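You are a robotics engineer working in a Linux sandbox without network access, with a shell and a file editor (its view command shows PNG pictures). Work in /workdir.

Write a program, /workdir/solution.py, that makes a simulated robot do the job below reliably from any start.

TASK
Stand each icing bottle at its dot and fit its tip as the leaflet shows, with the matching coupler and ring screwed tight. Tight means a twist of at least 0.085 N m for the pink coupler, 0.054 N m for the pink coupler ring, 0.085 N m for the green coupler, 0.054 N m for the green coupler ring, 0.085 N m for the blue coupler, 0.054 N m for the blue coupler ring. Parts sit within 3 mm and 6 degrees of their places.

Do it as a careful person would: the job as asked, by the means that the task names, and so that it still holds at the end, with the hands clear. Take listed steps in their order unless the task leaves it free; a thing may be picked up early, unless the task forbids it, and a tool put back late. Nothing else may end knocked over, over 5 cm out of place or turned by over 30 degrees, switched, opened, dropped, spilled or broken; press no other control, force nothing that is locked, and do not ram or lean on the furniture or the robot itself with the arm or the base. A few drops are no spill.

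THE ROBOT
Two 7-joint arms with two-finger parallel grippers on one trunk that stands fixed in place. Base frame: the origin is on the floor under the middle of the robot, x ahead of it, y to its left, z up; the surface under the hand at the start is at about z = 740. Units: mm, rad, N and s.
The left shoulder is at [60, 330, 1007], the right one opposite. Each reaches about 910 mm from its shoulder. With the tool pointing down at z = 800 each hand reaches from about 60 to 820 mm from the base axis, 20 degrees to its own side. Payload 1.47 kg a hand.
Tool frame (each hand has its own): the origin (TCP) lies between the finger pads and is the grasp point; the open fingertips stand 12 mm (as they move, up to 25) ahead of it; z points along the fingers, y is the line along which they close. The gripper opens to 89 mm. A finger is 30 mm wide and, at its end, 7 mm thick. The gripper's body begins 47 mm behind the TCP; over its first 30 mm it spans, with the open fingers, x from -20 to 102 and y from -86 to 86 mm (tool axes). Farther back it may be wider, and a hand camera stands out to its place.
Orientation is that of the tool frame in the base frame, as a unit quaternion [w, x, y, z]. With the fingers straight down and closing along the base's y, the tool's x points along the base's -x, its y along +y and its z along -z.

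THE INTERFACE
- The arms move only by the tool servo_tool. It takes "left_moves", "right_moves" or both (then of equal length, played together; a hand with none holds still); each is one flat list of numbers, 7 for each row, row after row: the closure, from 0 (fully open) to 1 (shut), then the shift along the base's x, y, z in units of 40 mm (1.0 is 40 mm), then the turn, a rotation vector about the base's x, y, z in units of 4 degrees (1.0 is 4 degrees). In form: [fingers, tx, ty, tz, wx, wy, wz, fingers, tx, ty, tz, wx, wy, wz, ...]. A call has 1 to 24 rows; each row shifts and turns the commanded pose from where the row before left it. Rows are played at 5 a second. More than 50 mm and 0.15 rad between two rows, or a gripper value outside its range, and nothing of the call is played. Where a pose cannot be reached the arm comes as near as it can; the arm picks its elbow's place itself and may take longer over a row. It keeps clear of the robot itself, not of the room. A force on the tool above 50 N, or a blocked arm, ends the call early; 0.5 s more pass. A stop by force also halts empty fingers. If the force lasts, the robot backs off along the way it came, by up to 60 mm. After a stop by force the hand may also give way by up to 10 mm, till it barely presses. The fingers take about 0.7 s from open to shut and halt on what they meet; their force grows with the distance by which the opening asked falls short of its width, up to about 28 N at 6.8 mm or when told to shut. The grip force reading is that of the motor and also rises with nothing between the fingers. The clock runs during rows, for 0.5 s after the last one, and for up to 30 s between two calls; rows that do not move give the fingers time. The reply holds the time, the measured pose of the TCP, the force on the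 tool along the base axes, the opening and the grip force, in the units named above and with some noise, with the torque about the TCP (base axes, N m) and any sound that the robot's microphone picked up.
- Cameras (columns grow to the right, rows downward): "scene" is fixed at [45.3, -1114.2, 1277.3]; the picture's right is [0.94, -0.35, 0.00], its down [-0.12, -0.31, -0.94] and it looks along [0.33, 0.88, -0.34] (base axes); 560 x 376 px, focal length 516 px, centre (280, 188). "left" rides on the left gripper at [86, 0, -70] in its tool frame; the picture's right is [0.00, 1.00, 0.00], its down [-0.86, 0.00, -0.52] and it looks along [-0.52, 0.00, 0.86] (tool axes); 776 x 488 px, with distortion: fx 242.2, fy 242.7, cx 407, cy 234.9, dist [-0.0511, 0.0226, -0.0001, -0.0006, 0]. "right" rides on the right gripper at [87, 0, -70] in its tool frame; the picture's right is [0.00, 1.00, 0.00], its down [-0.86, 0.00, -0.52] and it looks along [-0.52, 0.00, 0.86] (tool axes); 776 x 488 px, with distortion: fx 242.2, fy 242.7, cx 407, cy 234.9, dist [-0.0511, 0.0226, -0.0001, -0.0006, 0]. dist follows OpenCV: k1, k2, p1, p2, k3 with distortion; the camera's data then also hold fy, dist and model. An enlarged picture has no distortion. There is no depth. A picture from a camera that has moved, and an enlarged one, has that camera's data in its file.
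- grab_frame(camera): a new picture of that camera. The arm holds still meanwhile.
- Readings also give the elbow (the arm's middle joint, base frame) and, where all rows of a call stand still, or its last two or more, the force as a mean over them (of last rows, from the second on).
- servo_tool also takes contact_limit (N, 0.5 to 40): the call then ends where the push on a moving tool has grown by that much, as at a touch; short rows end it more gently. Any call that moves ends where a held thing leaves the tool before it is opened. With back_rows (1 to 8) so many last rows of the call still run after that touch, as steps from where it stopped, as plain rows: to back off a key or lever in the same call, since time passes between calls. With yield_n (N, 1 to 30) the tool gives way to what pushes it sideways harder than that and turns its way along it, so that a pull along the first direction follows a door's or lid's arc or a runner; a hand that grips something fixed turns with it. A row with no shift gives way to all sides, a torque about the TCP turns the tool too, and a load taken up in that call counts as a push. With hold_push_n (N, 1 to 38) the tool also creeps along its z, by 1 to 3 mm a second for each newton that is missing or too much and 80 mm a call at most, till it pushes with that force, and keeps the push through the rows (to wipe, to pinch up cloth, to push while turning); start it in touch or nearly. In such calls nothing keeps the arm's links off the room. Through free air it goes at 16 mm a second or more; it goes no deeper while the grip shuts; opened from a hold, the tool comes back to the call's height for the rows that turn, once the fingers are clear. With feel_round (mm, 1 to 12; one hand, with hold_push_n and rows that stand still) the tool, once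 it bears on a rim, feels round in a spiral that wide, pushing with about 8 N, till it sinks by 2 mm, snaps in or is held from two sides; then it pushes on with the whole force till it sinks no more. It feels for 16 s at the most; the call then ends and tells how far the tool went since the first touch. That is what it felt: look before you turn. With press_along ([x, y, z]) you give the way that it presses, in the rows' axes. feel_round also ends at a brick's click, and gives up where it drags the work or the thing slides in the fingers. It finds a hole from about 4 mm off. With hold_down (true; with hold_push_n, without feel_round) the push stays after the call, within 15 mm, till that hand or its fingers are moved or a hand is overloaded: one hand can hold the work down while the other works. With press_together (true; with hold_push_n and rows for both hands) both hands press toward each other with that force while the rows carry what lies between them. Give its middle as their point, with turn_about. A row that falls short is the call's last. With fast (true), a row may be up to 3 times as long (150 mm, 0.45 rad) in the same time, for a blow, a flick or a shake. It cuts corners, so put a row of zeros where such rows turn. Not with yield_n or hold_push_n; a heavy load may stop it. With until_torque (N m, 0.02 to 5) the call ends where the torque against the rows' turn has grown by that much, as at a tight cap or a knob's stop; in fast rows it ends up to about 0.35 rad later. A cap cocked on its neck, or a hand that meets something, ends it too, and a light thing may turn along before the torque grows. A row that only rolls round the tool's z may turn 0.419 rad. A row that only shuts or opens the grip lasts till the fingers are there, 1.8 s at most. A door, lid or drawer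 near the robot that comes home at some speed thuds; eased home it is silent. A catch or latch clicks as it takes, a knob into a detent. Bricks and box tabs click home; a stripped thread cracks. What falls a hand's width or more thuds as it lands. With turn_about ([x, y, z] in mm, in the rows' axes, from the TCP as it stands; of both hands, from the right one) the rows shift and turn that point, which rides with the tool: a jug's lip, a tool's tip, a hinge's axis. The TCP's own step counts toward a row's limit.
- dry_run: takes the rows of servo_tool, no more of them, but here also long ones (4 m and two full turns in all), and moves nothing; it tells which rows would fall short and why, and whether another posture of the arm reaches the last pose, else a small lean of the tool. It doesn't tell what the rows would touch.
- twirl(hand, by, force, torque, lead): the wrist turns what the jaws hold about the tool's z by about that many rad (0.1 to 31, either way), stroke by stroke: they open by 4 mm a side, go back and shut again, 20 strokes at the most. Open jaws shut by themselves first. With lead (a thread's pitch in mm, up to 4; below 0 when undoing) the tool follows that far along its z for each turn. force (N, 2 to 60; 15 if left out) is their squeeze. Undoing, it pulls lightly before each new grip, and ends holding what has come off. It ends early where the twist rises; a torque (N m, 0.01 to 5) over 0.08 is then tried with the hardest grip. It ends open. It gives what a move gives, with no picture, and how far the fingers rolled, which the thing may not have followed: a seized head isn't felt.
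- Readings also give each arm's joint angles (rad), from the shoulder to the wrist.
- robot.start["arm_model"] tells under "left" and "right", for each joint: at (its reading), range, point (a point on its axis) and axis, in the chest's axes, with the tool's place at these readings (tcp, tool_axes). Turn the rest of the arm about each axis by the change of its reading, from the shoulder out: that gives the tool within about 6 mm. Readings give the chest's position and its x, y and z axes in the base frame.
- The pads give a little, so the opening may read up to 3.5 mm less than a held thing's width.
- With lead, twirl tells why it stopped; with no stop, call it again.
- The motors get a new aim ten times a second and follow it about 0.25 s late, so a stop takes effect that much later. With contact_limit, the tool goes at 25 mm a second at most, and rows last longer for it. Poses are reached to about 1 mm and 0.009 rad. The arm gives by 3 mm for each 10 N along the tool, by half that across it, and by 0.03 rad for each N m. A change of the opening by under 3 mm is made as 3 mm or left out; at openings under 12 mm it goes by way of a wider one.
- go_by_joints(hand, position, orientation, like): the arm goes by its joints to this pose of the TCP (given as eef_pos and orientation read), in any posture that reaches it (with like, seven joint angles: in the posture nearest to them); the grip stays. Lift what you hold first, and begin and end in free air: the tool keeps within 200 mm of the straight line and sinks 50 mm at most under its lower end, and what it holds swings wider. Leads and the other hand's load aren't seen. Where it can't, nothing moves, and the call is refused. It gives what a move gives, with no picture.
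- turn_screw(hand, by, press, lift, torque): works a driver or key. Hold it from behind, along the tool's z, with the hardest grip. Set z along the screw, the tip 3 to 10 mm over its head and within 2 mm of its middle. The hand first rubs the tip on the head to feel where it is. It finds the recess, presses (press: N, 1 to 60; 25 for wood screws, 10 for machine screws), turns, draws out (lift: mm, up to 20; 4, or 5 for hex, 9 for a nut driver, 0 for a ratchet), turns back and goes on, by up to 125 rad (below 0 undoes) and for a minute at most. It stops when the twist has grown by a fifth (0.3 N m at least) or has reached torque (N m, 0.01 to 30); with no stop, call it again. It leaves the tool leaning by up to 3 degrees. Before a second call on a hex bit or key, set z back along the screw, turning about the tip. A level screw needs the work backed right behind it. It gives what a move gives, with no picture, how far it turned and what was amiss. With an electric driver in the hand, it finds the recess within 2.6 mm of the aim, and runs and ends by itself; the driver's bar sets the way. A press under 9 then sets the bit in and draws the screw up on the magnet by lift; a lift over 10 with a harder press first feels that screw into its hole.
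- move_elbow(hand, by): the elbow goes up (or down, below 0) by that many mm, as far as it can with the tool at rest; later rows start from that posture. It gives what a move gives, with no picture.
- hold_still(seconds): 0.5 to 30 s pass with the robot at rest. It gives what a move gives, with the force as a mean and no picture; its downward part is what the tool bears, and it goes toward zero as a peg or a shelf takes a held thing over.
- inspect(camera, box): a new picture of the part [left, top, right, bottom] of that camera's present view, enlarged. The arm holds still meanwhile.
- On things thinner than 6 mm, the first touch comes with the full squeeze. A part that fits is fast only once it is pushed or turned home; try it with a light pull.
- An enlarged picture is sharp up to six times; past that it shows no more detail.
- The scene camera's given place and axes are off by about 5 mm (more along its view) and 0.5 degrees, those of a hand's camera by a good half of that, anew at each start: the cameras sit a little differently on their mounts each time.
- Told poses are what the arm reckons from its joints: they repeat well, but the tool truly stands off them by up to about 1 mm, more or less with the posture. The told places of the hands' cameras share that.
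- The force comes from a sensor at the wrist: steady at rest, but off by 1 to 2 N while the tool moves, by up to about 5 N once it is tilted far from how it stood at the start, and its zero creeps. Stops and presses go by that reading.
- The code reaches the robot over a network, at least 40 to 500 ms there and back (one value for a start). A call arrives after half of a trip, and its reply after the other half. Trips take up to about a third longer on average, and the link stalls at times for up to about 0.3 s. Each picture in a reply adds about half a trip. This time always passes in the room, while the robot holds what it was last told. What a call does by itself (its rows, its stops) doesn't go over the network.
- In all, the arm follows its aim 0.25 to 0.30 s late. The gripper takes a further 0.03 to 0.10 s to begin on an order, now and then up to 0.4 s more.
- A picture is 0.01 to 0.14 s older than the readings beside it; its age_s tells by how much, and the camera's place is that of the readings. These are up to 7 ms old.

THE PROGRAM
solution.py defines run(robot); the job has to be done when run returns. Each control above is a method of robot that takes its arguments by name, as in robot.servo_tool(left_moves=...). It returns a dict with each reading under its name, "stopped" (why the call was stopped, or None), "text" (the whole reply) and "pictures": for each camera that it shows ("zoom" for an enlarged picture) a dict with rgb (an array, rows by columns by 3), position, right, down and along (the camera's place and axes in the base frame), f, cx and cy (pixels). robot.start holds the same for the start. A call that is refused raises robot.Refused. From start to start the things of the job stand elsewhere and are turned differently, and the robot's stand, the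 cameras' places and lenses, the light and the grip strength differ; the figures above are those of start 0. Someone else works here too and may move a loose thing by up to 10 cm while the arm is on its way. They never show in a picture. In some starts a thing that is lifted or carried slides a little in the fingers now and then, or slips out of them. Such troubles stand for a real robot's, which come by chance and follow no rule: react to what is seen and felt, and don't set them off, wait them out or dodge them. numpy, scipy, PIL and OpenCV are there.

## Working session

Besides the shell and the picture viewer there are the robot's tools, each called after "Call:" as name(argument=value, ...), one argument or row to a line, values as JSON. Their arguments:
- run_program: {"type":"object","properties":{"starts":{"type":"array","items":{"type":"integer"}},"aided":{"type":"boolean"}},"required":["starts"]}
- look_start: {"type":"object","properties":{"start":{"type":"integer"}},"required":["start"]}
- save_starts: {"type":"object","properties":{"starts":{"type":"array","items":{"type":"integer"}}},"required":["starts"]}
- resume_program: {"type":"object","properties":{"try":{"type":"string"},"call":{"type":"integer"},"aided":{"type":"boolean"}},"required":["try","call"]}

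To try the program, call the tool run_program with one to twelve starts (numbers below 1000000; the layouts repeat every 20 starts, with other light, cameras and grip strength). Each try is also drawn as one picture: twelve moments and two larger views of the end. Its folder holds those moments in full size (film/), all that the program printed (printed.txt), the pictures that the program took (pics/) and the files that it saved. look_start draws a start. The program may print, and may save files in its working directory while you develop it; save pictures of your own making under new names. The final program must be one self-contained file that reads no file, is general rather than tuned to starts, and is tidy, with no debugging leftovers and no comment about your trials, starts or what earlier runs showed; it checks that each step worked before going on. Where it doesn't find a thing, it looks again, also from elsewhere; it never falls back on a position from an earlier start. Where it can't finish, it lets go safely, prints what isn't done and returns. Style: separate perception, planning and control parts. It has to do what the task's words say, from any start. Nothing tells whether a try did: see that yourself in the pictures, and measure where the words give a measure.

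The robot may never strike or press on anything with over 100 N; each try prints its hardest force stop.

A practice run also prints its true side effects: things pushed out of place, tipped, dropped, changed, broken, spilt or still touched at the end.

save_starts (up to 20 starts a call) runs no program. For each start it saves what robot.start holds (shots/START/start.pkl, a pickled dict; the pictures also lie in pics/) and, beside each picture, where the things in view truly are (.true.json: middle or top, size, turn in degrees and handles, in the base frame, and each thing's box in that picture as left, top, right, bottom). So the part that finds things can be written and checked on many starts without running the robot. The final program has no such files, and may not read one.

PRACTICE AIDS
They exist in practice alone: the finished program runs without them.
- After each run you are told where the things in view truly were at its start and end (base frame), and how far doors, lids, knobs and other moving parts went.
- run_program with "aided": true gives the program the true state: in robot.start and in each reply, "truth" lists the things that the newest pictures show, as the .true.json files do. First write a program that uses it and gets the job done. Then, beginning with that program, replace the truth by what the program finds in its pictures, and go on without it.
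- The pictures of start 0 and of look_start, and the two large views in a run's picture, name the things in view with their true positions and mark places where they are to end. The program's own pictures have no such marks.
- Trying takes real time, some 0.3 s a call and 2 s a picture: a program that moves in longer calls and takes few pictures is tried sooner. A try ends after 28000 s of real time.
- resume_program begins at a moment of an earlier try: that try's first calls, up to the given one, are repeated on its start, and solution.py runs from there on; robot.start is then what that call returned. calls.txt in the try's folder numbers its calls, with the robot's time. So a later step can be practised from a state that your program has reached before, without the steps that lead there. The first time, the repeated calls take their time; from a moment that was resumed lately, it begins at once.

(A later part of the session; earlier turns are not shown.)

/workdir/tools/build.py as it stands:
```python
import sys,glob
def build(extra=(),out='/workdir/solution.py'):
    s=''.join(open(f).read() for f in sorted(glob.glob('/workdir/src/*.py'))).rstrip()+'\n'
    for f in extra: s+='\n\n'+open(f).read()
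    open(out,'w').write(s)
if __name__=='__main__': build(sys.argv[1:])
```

```bash
cd /workdir && cat src/34_search.py src/36_scene.py
```

```text
TABLE_LOW, TABLE_HIGH = (130.0, -780.0), (1030.0, 780.0)


def paint_shares(views, paint, grid):
    """For each point of the grid, the share of the views of it that show the paint there."""
    total, weight = 0, 0.05
    for view in views:
        rays = view.pose.origin - grid
        steepness = np.maximum(rays[..., 2] / np.linalg.norm(rays, axis=2), 0) ** 2
        total = total + steepness * view.sample(view.paint(paint), grid)
        weight = weight + steepness * view.sample(view.clear(), grid)
    return total / weight


def peaks_of(response, floor):
    cells = np.argwhere((response == cv2.dilate(response, np.ones((9, 9)))) & (response > floor))
    return sorted(map(tuple, cells), key=lambda cell: -response[cell])


def sightings(views, paint, heights, size, centre, radius):
    """The places near `centre`, best first, where the views show a patch of this paint and size."""
    low, high = np.maximum(centre[:2] - radius - 40, TABLE_LOW), np.minimum(centre[:2] + radius + 40, TABLE_HIGH)
    if np.any(high - low < 30):
        return []
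    grids = [level_grid(low, high, 3.0, TABLE + height) for height in heights]
    share = np.mean([paint_shares(views, paint, grid) for grid in grids], axis=0)
    core, around = (cv2.GaussianBlur(share, (0, 0), size / 3.0 * k) for k in (0.7, 2.0))
    places = [grids[0][cell][:2] for cell in peaks_of(core - 0.8 * around, 0.01)]
    return [place for place in places if flat_distance(place, centre) < radius]


def part_sightings(views, part, centre, radius):
    heights = {"bottle": (15, 40), "coupler": (8, 20), "ring": (8,), "tip": (5, 15)}[part.step]
    return sightings(views, part.paint, (1,) if part.paint == "steel" else heights, part.solid.radius, centre, radius)


def find_stand(views):
    """The stand's body and pose, from three dots of different colours in a row; None if it is not seen."""
    dots = {colour: sightings(views, colour, [StandBody.TOP], 7, np.zeros(2), 1000)[:6] for colour in COLOURS}
    found = []
    for colours in itertools.permutations(COLOURS):
        for first, middle, last in itertools.product(*(dots[colour] for colour in colours)):
            in_row = flat_distance(first + last, 2 * middle) < 14
            if in_row and abs(flat_distance(first, last) - 2 * StandBody.PITCH) < 10:
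                body = StandBody(colours)
                row = Pose.upright([*(first + middle + last) / 3, TABLE], bearing(last - first))
                pose = row @ Pose([0, -StandBody.DOT_Y, 0])
                match = refine(views, body, pose, pose, [4, 4, 0, 0, 0, 0.04], reach=4)
                if match.edges > 0.35 and match.paint > 0.6:
                    found.append((match.score, body, match.pose))
    return max(found, key=lambda entry: entry[0])[1:] if found else None


def resting_matches(views, part, place, others, fallen):
    """The match for a part that stands near `place` and, if it may have `fallen`, one for each way it can lie."""
    views = sorted((view for view in views if view.shows(place[None] + UP * 10, ())[0]),
                   key=lambda view: np.linalg.norm(view.pose.origin - place))[:4]
    for lean in (0, *part.solid.lying) if fallen else (0,):
        yaws = np.radians(np.arange(0, 360, 15)) if 0 < lean < 3 else part.solid.spins(15)
        reach = 8 + part.solid.height / (8 if lean < 3 else 3.5)
        rough = sweep(views, part.solid, [part.resting(place, yaw, lean) for yaw in yaws], np.eye(3),
                      (reach, reach, 0), others)
        yield settle_match(views, part, rough.pose, others, reach / 5)


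def settle_match(views, part, pose, others, reach):
    """Refine the pose of a part that rests on a level surface."""
    turns = part.solid.period > 0 or 0.5 < pose.lean < 2.6
    pivot = Pose(pose.outward(UP * part.solid.height / 2))
    return refine(views, part.solid, pose, pivot, [4, 4, 0, 0, 0, 0.15 * turns], others, reach)


def spun(part, pose):
    """The pose, and for a tip with teeth also those that differ from it only by their position."""
    return [pose] if part.solid.square else [pose @ Pose.upright((0, 0, 0), spin) for spin in part.solid.spins(10)]


def match_near(view, part, pose, others, reach):
    """The match for a resting part that is expected within `reach` of the pose."""
    rough = sweep([view], part.solid, spun(part, pose), np.eye(3), (reach, reach, 0), others)
    return settle_match([view], part, rough.pose, others, max(reach / 5, 1.2))


def match_any_way_up(view, part, scene):
    """The match, in a close view, for a part that may have fallen.

    A ring, and the coloured length of a lying bottle, look much the same end for end.
    """
    others, places = scene.things(without=part), [part.middle, *part_sightings([view], part, part.middle, 45)[:3]]
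    poses = [match.pose for place in places
             for match in resting_matches([view], part, scene.surface_at(place), others, fallen=True)]
    over = Pose(UP * min(part.solid.height, BOTTLE_FILL), rotation([math.pi, 0, 0]))
    poses += [pose @ over for pose in poses if part.step == "ring" or (part.step == "bottle" and 1 < pose.lean < 2)]
    matches = [match_near(view, part, pose, others, 3) for pose in poses]
    return max(matches, key=lambda match: (match.seen > 0.3, match.edges + 0.15 * match.paint))


def level_frame(view, origin):
    """A frame with z up and y along the line on which the fingers close."""
    return Pose.upright(origin, bearing(view.hand.axes[:, 1]) - math.pi / 2)


def match_gripped(view, part, pose, others):
    """The match for a resting part on which the fingers have closed, bringing it to their middle."""
    across = view.hand.axes[:, 1]
    frame = level_frame(view, pose.outward(UP * part.grip))
    pose = pose.shifted(across * ((view.hand.origin - frame.origin) @ across))
    rough = sweep([view], part.solid, spun(part, pose), frame.axes, (5, 0, 0), others)
    turns = part.solid.period > 0 or 0.5 < pose.lean < 2.6
    return refine([view], part.solid, rough.pose, frame, [3, 0.1, 0, 0, 0, 0.1 * turns], others, 1.2)


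def match_held(view, part, pose, others):
    """The match for a part that may have slid up or down, or swung, between the fingers."""
    pinch = level_frame(view, view.hand.outward([0, 0, fingertip_reach(part.kind.width) - 8]))
    stayed = refine([view], part.solid, pose, pinch, [0.2, 0.1, 0.2, 0, 0.005, 0], others, 1.2)
    slides = (0, 0, max(10, part.solid.height / 5))
    rough = sweep([view], part.solid, [pose], pinch.axes, slides, others)
    slid = refine([view], part.solid, rough.pose, pinch, [0.2, 0.1, 3, 0, 0.02, 0], others, 1.5)
    match = slid if slid.edges > stayed.edges + 0.1 else stayed
    if match.edges < 0.42:
        swings = [pinch @ Pose(axes=rotation([0, 0.05 * k, 0])) @ pinch.inverse() @ pose for k in range(-6, 7)]
        rough = sweep([view], part.solid, swings, pinch.axes, slides, others)
        swung = refine([view], part.solid, rough.pose, pinch, [0.5, 0.1, 3, 0, 0.05, 0], others, 1.5)
        match = swung if swung.edges > match.edges + 0.1 else match
    return match


def match_seated(view, part, seat, others):
    """The match for a part on its place in the stand, which may stand higher than its seat."""
    frame = level_frame(view, seat.origin)
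    rough = sweep([view], part.solid, spun(part, seat.shifted(UP * 4)), frame.axes, (0, 3, 8), others)
    return refine([view], part.solid, rough.pose, frame, [0.3, 1, 3, 0, 0, 0.1 * bool(part.solid.period)], others, 1.5)


def convincing(part, match):
    """Bare metal mirrors what is round it, so good edges make up for a lack of the paint."""
    beyond_doubt = match.edges > 0.38 if part.paint == "steel" else match.edges + match.paint / 1.5 > 0.5
    return match.seen > 0.3 and match.edges > 0.3 and (match.paint > 0.3 or beyond_doubt)


def find_part(views, part, scene, centre, radius, fallen=False, doubted=()):
    """What looks like the loose part within `radius` of `centre`, as matches with the best first.

    Of a part that may have `fallen`, and so may be askew, the paint alone will do. At a place
    that is `doubted` after a close look, both the shape and the paint have to speak for it.
    """
    others, matches = scene.things(without=part), []
    places = [place for place in part_sightings(views, part, centre, radius)
              if scene.on_table(place) and not scene.taken(place, part)]
    for rank, place in enumerate(places[:12]):
        if matches and rank >= (6 if part.paint == "steel" else 3) + len(doubted):
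            break
        match = max(resting_matches(views, part, scene.surface_at(place), others, fallen), key=lambda m: m.score)
        signs = convincing(part, match), fallen and match.painted
        likely = all(signs) if any(flat_distance(place, other) < 25 for other in doubted) else any(signs)
        if likely and not scene.taken(match.pose.outward(UP * part.solid.height / 2), part):
            matches.append(match)
    return sorted(matches, key=lambda match: -match.score)


@dataclass(frozen=True)
class Berth:
    """The place in the stand on which a part is set down."""
    point: np.ndarray   # for the middle of its foot
    yaw: float          # of a square opening, otherwise None
    lead_in: float      # how far above the point its foot first has to fit round or into something


class Scene:
    """What is known of the table, the stand and the parts."""
    CELL = 10.0

    def __init__(self):
        self.parts = [Part(step, colour) for step in LEAFLET_STEPS for colour in COLOURS]
        self.stand = self.stand_pose = None
        self.offsets = {}   # by colour, how far a stack was seen to stand off the middle of its pocket
        self.fixtures = np.zeros((0, 3))
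        self.bare = np.zeros((0, 3))
        self.wall = None   # its y; it stands to the left

    def placed(self, without=None):
        """The parts whose places are known."""
        return [part for part in self.parts if part is not without and part.pose is not None and not part.lost]

    def things(self, without=None):
        """The bodies whose places are known, with their poses."""
        return [(part.solid, part.pose) for part in self.placed(without)] + [(self.stand, self.stand_pose)]

    def below(self, part):
        """The parts that have to be in place before this one, from the bottle up."""
        return [other for other in self.parts[:self.parts.index(part)] if other.colour == part.colour]

    def stack_tops(self):
        """Of each stack the topmost part, and the next one if that has got lost and may be there."""
        tops = []
        for colour in COLOURS:
            stack = [part for part in self.parts if part.colour == colour]
            count = sum(part.mounted for part in stack)
            tops += stack[:count][-1:] + [part for part in stack[count:count + 1] if part.lost]
        return tops

    def seat(self, part):
        """The pose that the part is to end in."""
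        foot = self.stand.pocket(part.colour) + self.offsets.get(part.colour, 0)
        return self.stand_pose @ Pose(foot + UP * part.kind.seat)

    def centre_stack(self, colour, point):
        """Take it that the axis of this stack runs through the point."""
        self.offsets[colour] = (self.stand_pose.inward(point) - self.stand.pocket(colour)) * [1, 1, 0]

    def berth(self, part):
        kind = part.kind
        return Berth(self.seat(part).origin + UP * (kind.entry - kind.seat),
                     self.stand_pose.yaw if part.solid.square else None, kind.approach - kind.entry)

    def move_stand(self, pose):
        for part in self.parts:
            if part.mounted:
                part.pose = pose @ self.stand_pose.inverse() @ part.pose
        self.stand_pose, self.offsets = pose, {}

    def on_table(self, place):
        """What lies beyond the table or the foot of the leaflet is no part, whatever it looks like."""
        return not len(self.bare) or np.linalg.norm(self.bare[:, :2] - place[:2], axis=1).min() < 90

    def on_stand(self, place):
        return np.all(np.abs(self.stand_pose.inward([*place[:2], TABLE])[:2]) < StandBody.HALF)

    def surface_at(self, place):
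        return np.array([place[0], place[1], TABLE + (StandBody.TOP if self.on_stand(place) else 0)])

    def room_at(self, places, obstacles):
        """How far each place is from the nearest obstacle; nothing off the bare table."""
        room, astray = (cKDTree(points[:, :2]).query(places[:, :2])[0] for points in (obstacles, self.bare))
        return room * (astray < self.CELL)

    def taken(self, place, by):
        """Whether another part or one of the stand's dots is known to be at the place."""
        dot = self.stand_pose.outward([self.stand.places[by.colour], StandBody.DOT_Y, 0])
        return flat_distance(place, dot) < 6 or any(
            flat_distance(place, part.middle) < part.solid.radius + 4 for part in self.placed(without=by))

    def match_stand(self, views, pivot):
        return refine(views, self.stand, self.stand_pose, pivot, [2, 2, 0, 0, 0, 0.02], self.things()[:-1], 3)

    def follow_stand(self, views):
        """Find the stand in the views, where it was or elsewhere; returns whether it is seen."""
        match = self.match_stand(views, self.stand_pose)
        if match.edges > 0.35 and match.paint > 0.5:
            return True
        found = find_stand(views)
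        if found:
            self.move_stand(found[1])
        return bool(found)

    def review(self, view):
        """Follow the stand and the loose parts in this view, in case someone has moved them."""
        if flat_distance(self.stand_pose.origin, view.hand.origin) < 350:
            self.follow_stand([view])
        for part in self.placed():
            if part.mounted or flat_distance(part.middle, view.hand.origin) > 250:
                continue
            match = match_near(view, part, part.pose, self.things(without=part), 5)
            if match.seen > 0.45 and not convincing(part, match):
                matches = find_part([view], part, self, part.middle, 130)
                part.pose = matches[0].pose if matches else part.pose

    def map_table(self, views):
        """Find the bare table, and take whatever else stands on it or behind it as a fixture."""
        grid = level_grid(TABLE_LOW, TABLE_HIGH, self.CELL, TABLE)
        wood = np.max([view.sample(view.paint("wood"), grid) for view in views], axis=0) > 0.5
        wood = cv2.morphologyEx(wood.astype(np.uint8), cv2.MORPH_OPEN, np.ones((3, 3)))
        _, labels, stats, _ = cv2.connectedComponentsWithStats(wood, connectivity=4)
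        table = (labels == 1 + np.argmax(stats[1:, cv2.CC_STAT_AREA])).astype(np.uint8)
        for body, pose in self.things():
            cells = (pose.outward(body.skin)[:, 1::-1] - TABLE_LOW[::-1]) / self.CELL
            footprint = cv2.fillConvexPoly(np.zeros_like(table), cv2.convexHull(np.round(cells).astype(np.int32)), 1)
            table |= cv2.dilate(footprint, np.ones((3, 3)))
        table = cv2.morphologyEx(table, cv2.MORPH_CLOSE, np.ones((5, 5)))
        self.bare = grid[cv2.erode(table, np.ones((11, 11)), borderValue=0) > 0]
        front = TABLE_LOW[0] + self.CELL * np.argmax(table.sum(1) > 0.5 * table.sum(1).max())
        self.wall = TABLE_HIGH[1] - self.CELL * np.argmax(table.sum(0)[::-1] > 0.4 * table.sum(0).max())
        # Things such as the leaflet lean back from their foot. Small patches only lie hidden behind a bottle.
        blocked = (table == 0) & (grid[..., 0] > front + 60) & (grid[..., 1] < self.wall)
        blocked = cv2.morphologyEx(blocked.astype(np.uint8), cv2.MORPH_OPEN, np.ones((7, 7))) > 0
        depth = cv2.distanceTransform(1 - table, cv2.DIST_L2, 5) * self.CELL
        leaning = blocked & (depth < 200)
        slope = grid[leaning] + UP * np.minimum(2 * depth[leaning], 270)[:, None]
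        wall = [[x, self.wall, z] for x in np.arange(0, 1000, 20) for z in TABLE + np.arange(0, 500, 20)]
        self.fixtures = np.concatenate([slope, wall])
```

```bash
cd /workdir && python tools/build.py && python -m py_compile solution.py && wc -l solution.py && awk 'length>120' solution.py; grep -n "pickle\|open(\|truth\|_ST\b\|TODO\|debug" solution.py; cp solution.py tools/solution_046.py
```

```text
2158 solution.py
```

Call:
run_program(
  starts=[672,673,674,675,676,677,678,679,660,661,662,669],
)

```text
start 672: the program ran to its end; ended at 879 s after 362 calls; force stops 0; side effects: none; picture: runs/046_start672/film.png
truly, at the start (base frame, mm): icing bottle stand middle [561.0, 18.0, 758.0], turned -34.0 degrees; pink icing bottle middle [759.0, 234.0, 787.0], turned -2.0 degrees; gold star tip middle [610.0, -244.0, 757.0], turned -75.0 degrees; green icing bottle middle [678.0, 402.0, 787.0], turned 149.0 degrees; copper leaf tip middle [664.0, -188.0, 757.0], turned -49.0 degrees; blue icing bottle middle [684.0, 194.0, 787.0], turned 91.0 degrees; steel round tip middle [628.0, -304.0, 757.0], turned 119.0 degrees; pink coupler middle [567.0, 271.0, 757.0], turned -39.0 degrees; pink coupler ring middle [438.0, -246.0, 746.0], turned -8.0 degrees; green coupler middle [487.0, 371.0, 757.0], turned -176.0 degrees; green coupler ring middle [573.0, -346.0, 746.0], turned 1.0 degrees; blue coupler middle [561.0, 367.0, 757.0], turned -10.0 degrees; blue coupler ring middle [503.0, -152.0, 746.0], turned -80.0 degrees
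truly, at the end (base frame, mm): icing bottle stand middle [561.0, 18.0, 758.0], turned -34.0 degrees; pink icing bottle middle [496.0, 74.0, 793.0], turned -34.0 degrees; gold star tip middle [496.0, 74.0, 870.0], turned -100.0 degrees; green icing bottle middle [566.0, 26.0, 793.0], turned 143.0 degrees; copper leaf tip middle [566.0, 26.0, 870.0], turned -60.0 degrees; blue icing bottle middle [636.0, -22.0, 793.0], turned 55.0 degrees; steel round tip middle [637.0, -22.0, 870.0], turned 100.0 degrees; pink coupler middle [496.0, 74.0, 846.0], turned -32.0 degrees; pink coupler ring middle [496.0, 74.0, 852.0], turned -8.0 degrees; green coupler middle [566.0, 26.0, 846.0], turned 167.0 degrees; green coupler ring middle [566.0, 26.0, 852.0], turned 3.0 degrees; blue coupler middle [636.0, -22.0, 846.0], turned 50.0 degrees; blue coupler ring middle [636.0, -22.0, 852.0], turned -90.0 degrees; icing bottle leaflet middle [911.0, 101.0, 873.0], turned -88.0 degrees
green bottle: stopped in row 4 (left hand): the held thing left the tool; the commanded pose is now the measured one
All three bottles are fitted.

start 673: the program ran to its end; ended at 886 s after 337 calls; force stops 0; side effects: none; picture: runs/046_start673/film.png
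truly, at the start (base frame, mm): icing bottle stand middle [433.0, 51.0, 758.0], turned 52.0 degrees; pink icing bottle middle [684.0, 371.0, 787.0], turned -77.0 degrees; gold star tip middle [553.0, -288.0, 757.0], turned 174.0 degrees; green icing bottle middle [515.0, 470.0, 787.0], turned -169.0 degrees; copper leaf tip middle [677.0, -188.0, 757.0], turned 179.0 degrees; blue icing bottle middle [600.0, 324.0, 787.0], turned -164.0 degrees; steel round tip middle [647.0, -133.0, 757.0], turned 30.0 degrees; pink coupler middle [508.0, 297.0, 757.0], turned -165.0 degrees; pink coupler ring middle [379.0, -231.0, 746.0], turned 21.0 degrees; green coupler middle [356.0, 283.0, 757.0], turned -54.0 degrees; green coupler ring middle [467.0, -203.0, 746.0], turned -134.0 degrees; blue coupler middle [428.0, 501.0, 757.0], turned 42.0 degrees; blue coupler ring middle [413.0, -127.0, 746.0], turned -1.0 degrees; icing bottle leaflet middle [801.0, 106.0, 873.0], turned -97.0 degrees
truly, at the end (base frame, mm): icing bottle stand middle [433.0, 51.0, 758.0], turned 52.0 degrees; pink icing bottle middle [373.0, -10.0, 793.0], turned -127.0 degrees; gold star tip middle [372.0, -10.0, 870.0], turned -174.0 degrees; green icing bottle middle [425.0, 57.0, 793.0], turned -130.0 degrees; copper leaf tip middle [424.0, 57.0, 870.0], turned -148.0 degrees; blue icing bottle middle [477.0, 124.0, 793.0], turned -128.0 degrees; steel round tip middle [477.0, 125.0, 870.0], turned 46.0 degrees; pink coupler middle [373.0, -10.0, 846.0], turned -162.0 degrees; pink coupler ring middle [373.0, -10.0, 852.0], turned 22.0 degrees; green coupler middle [425.0, 57.0, 846.0], turned -54.0 degrees; green coupler ring middle [425.0, 57.0, 852.0], turned -136.0 degrees; blue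 coupler middle [477.0, 124.0, 846.0], turned 51.0 degrees; blue coupler ring middle [477.0, 124.0, 852.0], turned -13.0 degrees; icing bottle leaflet middle [801.0, 106.0, 873.0], turned -97.0 degrees
All three bottles are fitted.

start 674: the program ran to its end; ended at 780 s after 321 calls; force stops 0; side effects: none; picture: runs/046_start674/film.png
truly, at the start (base frame, mm): icing bottle stand middle [501.0, -118.0, 758.0], turned 18.0 degrees; pink icing bottle middle [689.0, 100.0, 787.0], turned 44.0 degrees; gold star tip middle [606.0, -505.0, 757.0], turned 146.0 degrees; green icing bottle middle [564.0, 150.0, 787.0], turned -18.0 degrees; copper leaf tip middle [608.0, -301.0, 757.0], turned -23.0 degrees; blue icing bottle middle [580.0, 73.0, 787.0], turned 150.0 degrees; steel round tip middle [603.0, -362.0, 757.0], turned -32.0 degrees; pink coupler middle [466.0, 66.0, 757.0], turned -154.0 degrees; pink coupler ring middle [535.0, -398.0, 746.0], turned 63.0 degrees; green coupler middle [389.0, 74.0, 757.0], turned -20.0 degrees; green coupler ring middle [376.0, -494.0, 746.0], turned -86.0 degrees; blue coupler middle [426.0, 215.0, 757.0], turned -94.0 degrees; blue coupler ring middle [492.0, -271.0, 746.0], turned -65.0 degrees
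truly, at the end (base frame, mm): icing bottle stand middle [501.0, -118.0, 758.0], turned 18.0 degrees; pink icing bottle middle [416.0, -135.0, 793.0], turned 17.0 degrees; gold star tip middle [416.0, -136.0, 870.0], turned 141.0 degrees; green icing bottle middle [498.0, -108.0, 793.0], turned -73.0 degrees; copper leaf tip middle [498.0, -108.0, 870.0], turned 32.0 degrees; blue icing bottle middle [579.0, -83.0, 793.0], turned -163.0 degrees; steel round tip middle [579.0, -83.0, 870.0], turned -20.0 degrees; pink coupler middle [416.0, -135.0, 846.0], turned -159.0 degrees; pink coupler ring middle [416.0, -135.0, 852.0], turned 70.0 degrees; green coupler middle [498.0, -108.0, 846.0], turned -14.0 degrees; green coupler ring middle [498.0, -108.0, 852.0], turned -77.0 degrees; blue coupler middle [579.0, -83.0, 846.0], turned -56.0 degrees; blue coupler ring middle [579.0, -83.0, 852.0], turned -64.0 degrees; icing bottle leaflet middle [758.0, -216.0, 873.0], turned -90.0 degrees
All three bottles are fitted.

start 675: the program ran to its end; ended at 785 s after 327 calls; force stops 0; side effects: none; picture: runs/046_start675/film.png
truly, at the start (base frame, mm): icing bottle stand middle [516.0, 70.0, 758.0], turned -90.0 degrees; pink icing bottle middle [596.0, 366.0, 787.0], turned 46.0 degrees; gold star tip middle [420.0, -351.0, 757.0], turned 5.0 degrees; green icing bottle middle [459.0, 502.0, 787.0], turned 121.0 degrees; copper leaf tip middle [457.0, -174.0, 757.0], turned -115.0 degrees; blue icing bottle middle [555.0, 245.0, 787.0], turned 156.0 degrees; steel round tip middle [535.0, -88.0, 757.0], turned 84.0 degrees; pink coupler middle [341.0, 171.0, 757.0], turned -135.0 degrees; pink coupler ring middle [307.0, -173.0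, 746.0], turned 158.0 degrees; green coupler middle [366.0, 273.0, 757.0], turned -64.0 degrees; green coupler ring middle [522.0, -165.0, 746.0], turned -5.0 degrees; blue coupler middle [451.0, 376.0, 757.0], turned -66.0 degrees; blue coupler ring middle [359.0, -47.0, 746.0], turned 83.0 degrees; icing bottle leaflet middle [766.0, -16.0, 873.0], turned -81.0 degrees
truly, at the end (base frame, mm): icing bottle stand middle [515.0, 70.0, 758.0], turned -90.0 degrees; pink icing bottle middle [526.0, 155.0, 793.0], turned 88.0 degrees; gold star tip middle [526.0, 155.0, 870.0], turned 10.0 degrees; green icing bottle middle [526.0, 70.0, 793.0], turned 88.0 degrees; copper leaf tip middle [526.0, 70.0, 870.0], turned -85.0 degrees; blue icing bottle middle [525.0, -15.0, 793.0], turned 177.0 degrees; steel round tip middle [525.0, -15.0, 870.0], turned 73.0 degrees; pink coupler middle [526.0, 155.0, 846.0], turned -128.0 degrees; pink coupler ring middle [526.0, 155.0, 852.0], turned 158.0 degrees; green coupler middle [526.0, 70.0, 846.0], turned -61.0 degrees; green coupler ring middle [526.0, 70.0, 852.0], turned 11.0 degrees; blue coupler middle [525.0, -15.0, 846.0], turned -63.0 degrees; blue coupler ring middle [525.0, -15.0, 852.0], turned 72.0 degrees; icing bottle leaflet middle [766.0, -16.0, 873.0], turned -81.0 degrees
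All three bottles are fitted.

start 676: the program ran to its end; ended at 1126 s after 460 calls; force stops 0; side effects: none; picture: runs/046_start676/film.png
truly, at the start (base frame, mm): icing bottle stand middle [550.0, 27.0, 758.0], turned -14.0 degrees; pink icing bottle middle [676.0, 338.0, 787.0], turned -104.0 degrees; gold star tip middle [722.0, -372.0, 757.0], turned 23.0 degrees; green icing bottle middle [718.0, 420.0, 787.0], turned 165.0 degrees; copper leaf tip middle [578.0, -140.0, 757.0], turned 7.0 degrees; blue icing bottle middle [592.0, 230.0, 787.0], turned -178.0 degrees; steel round tip middle [637.0, -168.0, 757.0], turned -148.0 degrees; pink coupler middle [510.0, 262.0, 757.0], turned -104.0 degrees; pink coupler ring middle [527.0, -228.0, 746.0], turned 77.0 degrees; green coupler middle [605.0, 320.0, 757.0], turned 64.0 degrees; green coupler ring middle [616.0, -271.0, 746.0], turned 117.0 degrees; blue coupler middle [415.0, 340.0, 757.0], turned 37.0 degrees; blue coupler ring middle [564.0, -87.0, 746.0], turned -8.0 degrees
truly, at the end (base frame, mm): icing bottle stand middle [550.0, 27.0, 758.0], turned -14.0 degrees; pink icing bottle middle [470.0, 59.0, 793.0], turned -104.0 degrees; gold star tip middle [470.0, 59.0, 870.0], turned 26.0 degrees; green icing bottle middle [552.0, 37.0, 793.0], turned 164.0 degrees; copper leaf tip middle [553.0, 37.0, 870.0], turned 8.0 degrees; blue icing bottle middle [635.0, 16.0, 793.0], turned 164.0 degrees; steel round tip middle [635.0, 15.0, 870.0], turned -151.0 degrees; pink coupler middle [470.0, 59.0, 846.0], turned -115.0 degrees; pink coupler ring middle [470.0, 59.0, 852.0], turned 79.0 degrees; green coupler middle [552.0, 37.0, 846.0], turned 63.0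 degrees; green coupler ring middle [552.0, 37.0, 852.0], turned 117.0 degrees; blue coupler middle [635.0, 16.0, 846.0], turned 19.0 degrees; blue coupler ring middle [635.0, 16.0, 852.0], turned -6.0 degrees; icing bottle leaflet middle [847.0, -56.0, 873.0], turned -91.0 degrees
pink bottle: stopped in row 7 (left hand): the held thing left the tool; the commanded pose is now the measured one
green bottle: stopped in row 9 (left hand): the held thing left the tool; the commanded pose is now the measured one
blue coupler: stopped in row 10 (left hand): the held thing left the tool; the commanded pose is now the measured one
All three bottles are fitted.

start 677: the program ran to its end; ended at 828 s after 321 calls; force stops 0; side effects: none; picture: runs/046_start677/film.png
truly, at the start (base frame, mm): icing bottle stand middle [497.0, -135.0, 758.0], turned -90.0 degrees; pink icing bottle middle [690.0, 70.0, 787.0], turned -116.0 degrees; gold star tip middle [545.0, -509.0, 757.0], turned -3.0 degrees; green icing bottle middle [543.0, 149.0, 787.0], turned 10.0 degrees; copper leaf tip middle [490.0, -332.0, 757.0], turned 25.0 degrees; blue icing bottle middle [452.0, 80.0, 787.0], turned -90.0 degrees; steel round tip middle [567.0, -400.0, 757.0], turned 113.0 degrees; pink coupler middle [336.0, -68.0, 757.0], turned 95.0 degrees; pink coupler ring middle [383.0, -262.0, 746.0], turned 14.0 degrees; green coupler middle [309.0, 139.0, 757.0], turned 117.0 degrees; green coupler ring middle [417.0, -411.0, 746.0], turned -24.0 degrees; blue coupler middle [299.0, 242.0, 757.0], turned 155.0 degrees; blue coupler ring middle [324.0, -235.0, 746.0], turned -115.0 degrees; icing bottle leaflet middle [721.0, -205.0, 873.0], turned -83.0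 degrees
truly, at the end (base frame, mm): icing bottle stand middle [497.0, -135.0, 758.0], turned -90.0 degrees; pink icing bottle middle [507.0, -50.0, 793.0], turned 178.0 degrees; gold star tip middle [507.0, -50.0, 870.0], turned 3.0 degrees; green icing bottle middle [507.0, -135.0, 793.0], turned -92.0 degrees; copper leaf tip middle [507.0, -134.0, 870.0], turned 34.0 degrees; blue icing bottle middle [507.0, -220.0, 793.0], turned 0.0 degrees; steel round tip middle [507.0, -220.0, 870.0], turned 121.0 degrees; pink coupler middle [507.0, -50.0, 846.0], turned 81.0 degrees; pink coupler ring middle [507.0, -50.0, 852.0], turned 17.0 degrees; green coupler middle [507.0, -135.0, 846.0], turned 121.0 degrees; green coupler ring middle [507.0, -135.0, 852.0], turned -18.0 degrees; blue coupler middle [507.0, -220.0, 846.0], turned 161.0 degrees; blue coupler ring middle [507.0, -220.0, 852.0], turned -121.0 degrees; icing bottle leaflet middle [721.0, -205.0, 873.0], turned -83.0 degrees
All three bottles are fitted.

start 678: the program ran to its end; ended at 850 s after 339 calls; force stops 0; side effects: none; picture: runs/046_start678/film.png
truly, at the start (base frame, mm): icing bottle stand middle [497.0, -84.0, 758.0], turned -90.0 degrees; pink icing bottle middle [620.0, 224.0, 787.0], turned 77.0 degrees; gold star tip middle [550.0, -452.0, 757.0], turned 56.0 degrees; green icing bottle middle [688.0, 323.0, 787.0], turned -48.0 degrees; copper leaf tip middle [611.0, -197.0, 757.0], turned -58.0 degrees; blue icing bottle middle [632.0, 74.0, 787.0], turned -78.0 degrees; steel round tip middle [638.0, -394.0, 757.0], turned 100.0 degrees; pink coupler middle [395.0, -5.0, 757.0], turned -94.0 degrees; pink coupler ring middle [560.0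, -270.0, 746.0], turned 6.0 degrees; green coupler middle [498.0, 98.0, 757.0], turned 71.0 degrees; green coupler ring middle [508.0, -359.0, 746.0], turned -127.0 degrees; blue coupler middle [503.0, 207.0, 757.0], turned 180.0 degrees; blue coupler ring middle [413.0, -184.0, 746.0], turned 171.0 degrees
truly, at the end (base frame, mm): icing bottle stand middle [497.0, -84.0, 758.0], turned -91.0 degrees; pink icing bottle middle [507.0, 1.0, 793.0], turned -2.0 degrees; gold star tip middle [507.0, 2.0, 870.0], turned 62.0 degrees; green icing bottle middle [507.0, -84.0, 793.0], turned -3.0 degrees; copper leaf tip middle [506.0, -83.0, 870.0], turned -61.0 degrees; blue icing bottle middle [505.0, -168.0, 793.0], turned -91.0 degrees; steel round tip middle [505.0, -168.0, 870.0], turned 98.0 degrees; pink coupler middle [507.0, 1.0, 846.0], turned -86.0 degrees; pink coupler ring middle [507.0, 1.0, 852.0], turned 6.0 degrees; green coupler middle [507.0, -84.0, 846.0], turned 53.0 degrees; green coupler ring middle [507.0, -84.0, 852.0], turned -97.0 degrees; blue coupler middle [505.0, -168.0, 846.0], turned 131.0 degrees; blue coupler ring middle [505.0, -168.0, 852.0], turned -160.0 degrees; icing bottle leaflet middle [808.0, -72.0, 873.0], turned -93.0 degrees
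All three bottles are fitted.

start 679: the program ran to its end; ended at 920 s after 352 calls; force stops 0; side effects: none; picture: runs/046_start679/film.png
truly, at the start (base frame, mm): icing bottle stand middle [591.0, 60.0, 758.0], turned 97.0 degrees; pink icing bottle middle [591.0, 345.0, 787.0], turned -84.0 degrees; gold star tip middle [613.0, -190.0, 757.0], turned -89.0 degrees; green icing bottle middle [589.0, 533.0, 787.0], turned 179.0 degrees; copper leaf tip middle [693.0, -67.0, 757.0], turned 86.0 degrees; blue icing bottle middle [594.0, 247.0, 787.0], turned -31.0 degrees; steel round tip middle [718.0, -161.0, 757.0], turned 45.0 degrees; pink coupler middle [463.0, 260.0, 757.0], turned -26.0 degrees; pink coupler ring middle [484.0, -176.0, 746.0], turned -24.0 degrees; green coupler middle [427.0, 383.0, 757.0], turned 84.0 degrees; green coupler ring middle [620.0, -255.0, 746.0], turned 164.0 degrees; blue coupler middle [501.0, 468.0, 757.0], turned -48.0 degrees; blue coupler ring middle [398.0, -5.0, 746.0], turned -126.0 degrees
truly, at the end (base frame, mm): icing bottle stand middle [591.0, 60.0, 758.0], turned 97.0 degrees; pink icing bottle middle [592.0, -25.0, 793.0], turned -84.0 degrees; gold star tip middle [592.0, -25.0, 870.0], turned -69.0 degrees; green icing bottle middle [582.0, 59.0, 793.0], turned -172.0 degrees; copper leaf tip middle [582.0, 59.0, 870.0], turned 114.0 degrees; blue icing bottle middle [570.0, 143.0, 793.0], turned -83.0 degrees; steel round tip middle [571.0, 143.0, 870.0], turned 75.0 degrees; pink coupler middle [592.0, -25.0, 846.0], turned -25.0 degrees; pink coupler ring middle [592.0, -25.0, 852.0], turned -29.0 degrees; green coupler middle [582.0, 59.0, 846.0], turned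 95.0 degrees; green coupler ring middle [582.0, 59.0, 852.0], turned -155.0 degrees; blue coupler middle [570.0, 143.0, 846.0], turned -41.0 degrees; blue coupler ring middle [570.0, 143.0, 852.0], turned -157.0 degrees; letter a type middle [482.0, -635.0, 749.0], turned -5.0 degrees; icing bottle leaflet middle [893.0, 31.0, 873.0], turned -89.0 degrees; letter o type middle [552.0, -625.0, 749.0], turned -70.0 degrees
pink bottle: stopped in row 6 (left hand): the held thing left the tool; the commanded pose is now the measured one
All three bottles are fitted.

start 660: the program ran to its end; ended at 894 s after 337 calls; force stops 0; side effects: none; picture: runs/046_start660/film.png
truly, at the start (base frame, mm): icing bottle stand middle [465.0, 36.0, 758.0], turned -171.0 degrees; pink icing bottle middle [444.0, 271.0, 787.0], turned 48.0 degrees; gold star tip middle [539.0, -212.0, 757.0], turned 66.0 degrees; green icing bottle middle [502.0, 526.0, 787.0], turned 127.0 degrees; copper leaf tip middle [574.0, -85.0, 757.0], turned 49.0 degrees; blue icing bottle middle [583.0, 301.0, 787.0], turned 54.0 degrees; steel round tip middle [665.0, -212.0, 757.0], turned -40.0 degrees; pink coupler middle [471.0, 351.0, 757.0], turned -120.0 degrees; pink coupler ring middle [504.0, -145.0, 746.0], turned -36.0 degrees; green coupler middle [400.0, 350.0, 757.0], turned 53.0 degrees; green coupler ring middle [481.0, -365.0, 746.0], turned -165.0 degrees; blue coupler middle [306.0, 414.0, 757.0], turned 109.0 degrees; blue coupler ring middle [394.0, -121.0, 746.0], turned -103.0 degrees; icing bottle leaflet middle [768.0, 108.0, 873.0], turned -89.0 degrees
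truly, at the end (base frame, mm): icing bottle stand middle [465.0, 36.0, 758.0], turned -171.0 degrees; pink icing bottle middle [550.0, 40.0, 793.0], turned 8.0 degrees; gold star tip middle [550.0, 40.0, 870.0], turned 90.0 degrees; green icing bottle middle [466.0, 26.0, 793.0], turned 99.0 degrees; copper leaf tip middle [466.0, 25.0, 870.0], turned 35.0 degrees; blue icing bottle middle [382.0, 13.0, 793.0], turned 98.0 degrees; steel round tip middle [382.0, 13.0, 870.0], turned -35.0 degrees; pink coupler middle [550.0, 40.0, 846.0], turned -124.0 degrees; pink coupler ring middle [550.0, 40.0, 852.0], turned -37.0 degrees; green coupler middle [466.0, 26.0, 846.0], turned 58.0 degrees; green coupler ring middle [466.0, 26.0, 852.0], turned -164.0 degrees; blue coupler middle [382.0, 13.0, 846.0], turned 148.0 degrees; blue coupler ring middle [382.0, 13.0, 852.0], turned -104.0 degrees; icing bottle leaflet middle [768.0, 108.0, 873.0], turned -89.0 degrees
All three bottles are fitted.

start 661: the program ran to its end; ended at 914 s after 356 calls; force stops 0; side effects: none; picture: runs/046_start661/film.png
truly, at the start (base frame, mm): icing bottle stand middle [470.0, -122.0, 758.0], turned -9.0 degrees; pink icing bottle middle [423.0, 32.0, 787.0], turned -74.0 degrees; gold star tip middle [588.0, -405.0, 757.0], turned -41.0 degrees; green icing bottle middle [536.0, 312.0, 787.0], turned -3.0 degrees; copper leaf tip middle [497.0, -296.0, 757.0], turned -55.0 degrees; blue icing bottle middle [559.0, 50.0, 787.0], turned -115.0 degrees; steel round tip middle [444.0, -229.0, 757.0], turned 73.0 degrees; pink coupler middle [309.0, 100.0, 757.0], turned 111.0 degrees; pink coupler ring middle [445.0, -421.0, 746.0], turned -121.0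 degrees; green coupler middle [501.0, 164.0, 757.0], turned -52.0 degrees; green coupler ring middle [300.0, -487.0, 746.0], turned -92.0 degrees; blue coupler middle [321.0, 271.0, 757.0], turned -85.0 degrees; blue coupler ring middle [313.0, -252.0, 746.0], turned 138.0 degrees; icing bottle leaflet middle [761.0, -41.0, 873.0], turned -80.0 degrees
truly, at the end (base frame, mm): icing bottle stand middle [470.0, -122.0, 758.0], turned -9.0 degrees; pink icing bottle middle [388.0, -100.0, 793.0], turned -101.0 degrees; gold star tip middle [388.0, -100.0, 870.0], turned -42.0 degrees; green icing bottle middle [472.0, -113.0, 793.0], turned -11.0 degrees; copper leaf tip middle [472.0, -113.0, 870.0], turned -50.0 degrees; blue icing bottle middle [556.0, -126.0, 793.0], turned -99.0 degrees; steel round tip middle [556.0, -126.0, 870.0], turned 94.0 degrees; pink coupler middle [388.0, -100.0, 846.0], turned 114.0 degrees; pink coupler ring middle [388.0, -100.0, 852.0], turned -118.0 degrees; green coupler middle [472.0, -113.0, 846.0], turned -60.0 degrees; green coupler ring middle [472.0, -113.0, 852.0], turned -94.0 degrees; blue coupler middle [556.0, -126.0, 846.0], turned -95.0 degrees; blue coupler ring middle [556.0, -126.0, 852.0], turned 143.0 degrees; icing bottle leaflet middle [761.0, -41.0, 873.0], turned -80.0 degrees
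All three bottles are fitted.

start 662: the program ran to its end; ended at 861 s after 350 calls; force stops 0; side effects: none; picture: runs/046_start662/film.png
truly, at the start (base frame, mm): icing bottle stand middle [658.0, -124.0, 758.0], turned 86.0 degrees; pink icing bottle middle [820.0, 121.0, 787.0], turned -137.0 degrees; gold star tip middle [604.0, -521.0, 757.0], turned 136.0 degrees; green icing bottle middle [783.0, 218.0, 787.0], turned 26.0 degrees; copper leaf tip middle [705.0, -338.0, 757.0], turned -114.0 degrees; blue icing bottle middle [704.0, 97.0, 787.0], turned 33.0 degrees; steel round tip middle [646.0, -465.0, 757.0], turned -16.0 degrees; pink coupler middle [533.0, -40.0, 757.0], turned -149.0 degrees; pink coupler ring middle [516.0, -268.0, 746.0], turned 119.0 degrees; green coupler middle [452.0, 80.0, 757.0], turned 84.0 degrees; green coupler ring middle [583.0, -426.0, 746.0], turned -105.0 degrees; blue coupler middle [618.0, 104.0, 757.0], turned 159.0 degrees; blue coupler ring middle [633.0, -310.0, 746.0], turned 174.0 degrees
truly, at the end (base frame, mm): icing bottle stand middle [658.0, -124.0, 758.0], turned 86.0 degrees; pink icing bottle middle [642.0, -208.0, 793.0], turned -96.0 degrees; gold star tip middle [642.0, -207.0, 870.0], turned 138.0 degrees; green icing bottle middle [648.0, -123.0, 793.0], turned -97.0 degrees; copper leaf tip middle [648.0, -123.0, 870.0], turned -111.0 degrees; blue icing bottle middle [655.0, -38.0, 793.0], turned -6.0 degrees; steel round tip middle [655.0, -38.0, 870.0], turned -23.0 degrees; pink coupler middle [642.0, -208.0, 846.0], turned -156.0 degrees; pink coupler ring middle [642.0, -208.0, 852.0], turned 121.0 degrees; green coupler middle [648.0, -123.0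, 846.0], turned 85.0 degrees; green coupler ring middle [648.0, -123.0, 852.0], turned -107.0 degrees; blue coupler middle [655.0, -38.0, 846.0], turned 161.0 degrees; blue coupler ring middle [655.0, -38.0, 852.0], turned -179.0 degrees; icing bottle leaflet middle [859.0, -221.0, 873.0], turned -89.0 degrees
All three bottles are fitted.

start 669: the program ran to its end; ended at 769 s after 326 calls; force stops 0; side effects: none; picture: runs/046_start669/film.png
truly, at the start (base frame, mm): icing bottle stand middle [446.0, -134.0, 758.0], turned -120.0 degrees; pink icing bottle middle [571.0, 184.0, 787.0], turned 33.0 degrees; gold star tip middle [573.0, -455.0, 757.0], turned -131.0 degrees; green icing bottle middle [442.0, 251.0, 787.0], turned 130.0 degrees; copper leaf tip middle [534.0, -380.0, 757.0], turned 62.0 degrees; blue icing bottle middle [500.0, 60.0, 787.0], turned 134.0 degrees; steel round tip middle [503.0, -322.0, 757.0], turned -116.0 degrees; pink coupler middle [302.0, -50.0, 757.0], turned -80.0 degrees; pink coupler ring middle [342.0, -379.0, 746.0], turned -46.0 degrees; green coupler middle [430.0, 71.0, 757.0], turned -172.0 degrees; green coupler ring middle [468.0, -466.0, 746.0], turned 16.0 degrees; blue coupler middle [342.0, 173.0, 757.0], turned 113.0 degrees; blue coupler ring middle [379.0, -318.0, 746.0], turned -81.0 degrees
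truly, at the end (base frame, mm): icing bottle stand middle [446.0, -134.0, 758.0], turned -120.0 degrees; pink icing bottle middle [497.0, -65.0, 793.0], turned -32.0 degrees; gold star tip middle [497.0, -65.0, 870.0], turned -131.0 degrees; green icing bottle middle [455.0, -139.0, 793.0], turned 148.0 degrees; copper leaf tip middle [455.0, -139.0, 870.0], turned 63.0 degrees; blue icing bottle middle [413.0, -212.0, 793.0], turned 150.0 degrees; steel round tip middle [413.0, -212.0, 870.0], turned -113.0 degrees; pink coupler middle [497.0, -65.0, 846.0], turned -85.0 degrees; pink coupler ring middle [497.0, -65.0, 852.0], turned -20.0 degrees; green coupler middle [455.0, -139.0, 846.0], turned -136.0 degrees; green coupler ring middle [455.0, -139.0, 852.0], turned 44.0 degrees; blue coupler middle [413.0, -212.0, 846.0], turned 131.0 degrees; blue coupler ring middle [413.0, -212.0, 852.0], turned -78.0 degrees; icing bottle leaflet middle [787.0, -148.0, 873.0], turned -97.0 degrees
All three bottles are fitted.
```

```bash
cd /workdir && ls runs/046_start676 && grep -n "twirl" runs/046_start676/calls.txt | cut -c1-260 | head -8; for d in runs/046_*; do echo $d $(grep -c twirl $d/calls.txt) $(grep twirl $d/calls.txt | grep -c "rose to the torque"); done
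```

```text
calls.txt
film
film.png
pics
printed.txt
solution.py
166:166 344.6 s twirl
191:191 441.4 s twirl
295:295 692.9 s twirl
392:392 906.1 s twirl
417:417 1003.1 s twirl
452:452 1115.2 s twirl
runs/046_start660 6 0
runs/046_start661 6 0
runs/046_start662 6 0
runs/046_start669 6 0
runs/046_start672 6 0
runs/046_start673 6 0
runs/046_start674 6 0
runs/046_start675 6 0
runs/046_start676 6 0
runs/046_start677 6 0
runs/046_start678 6 0
runs/046_start679 6 0
```

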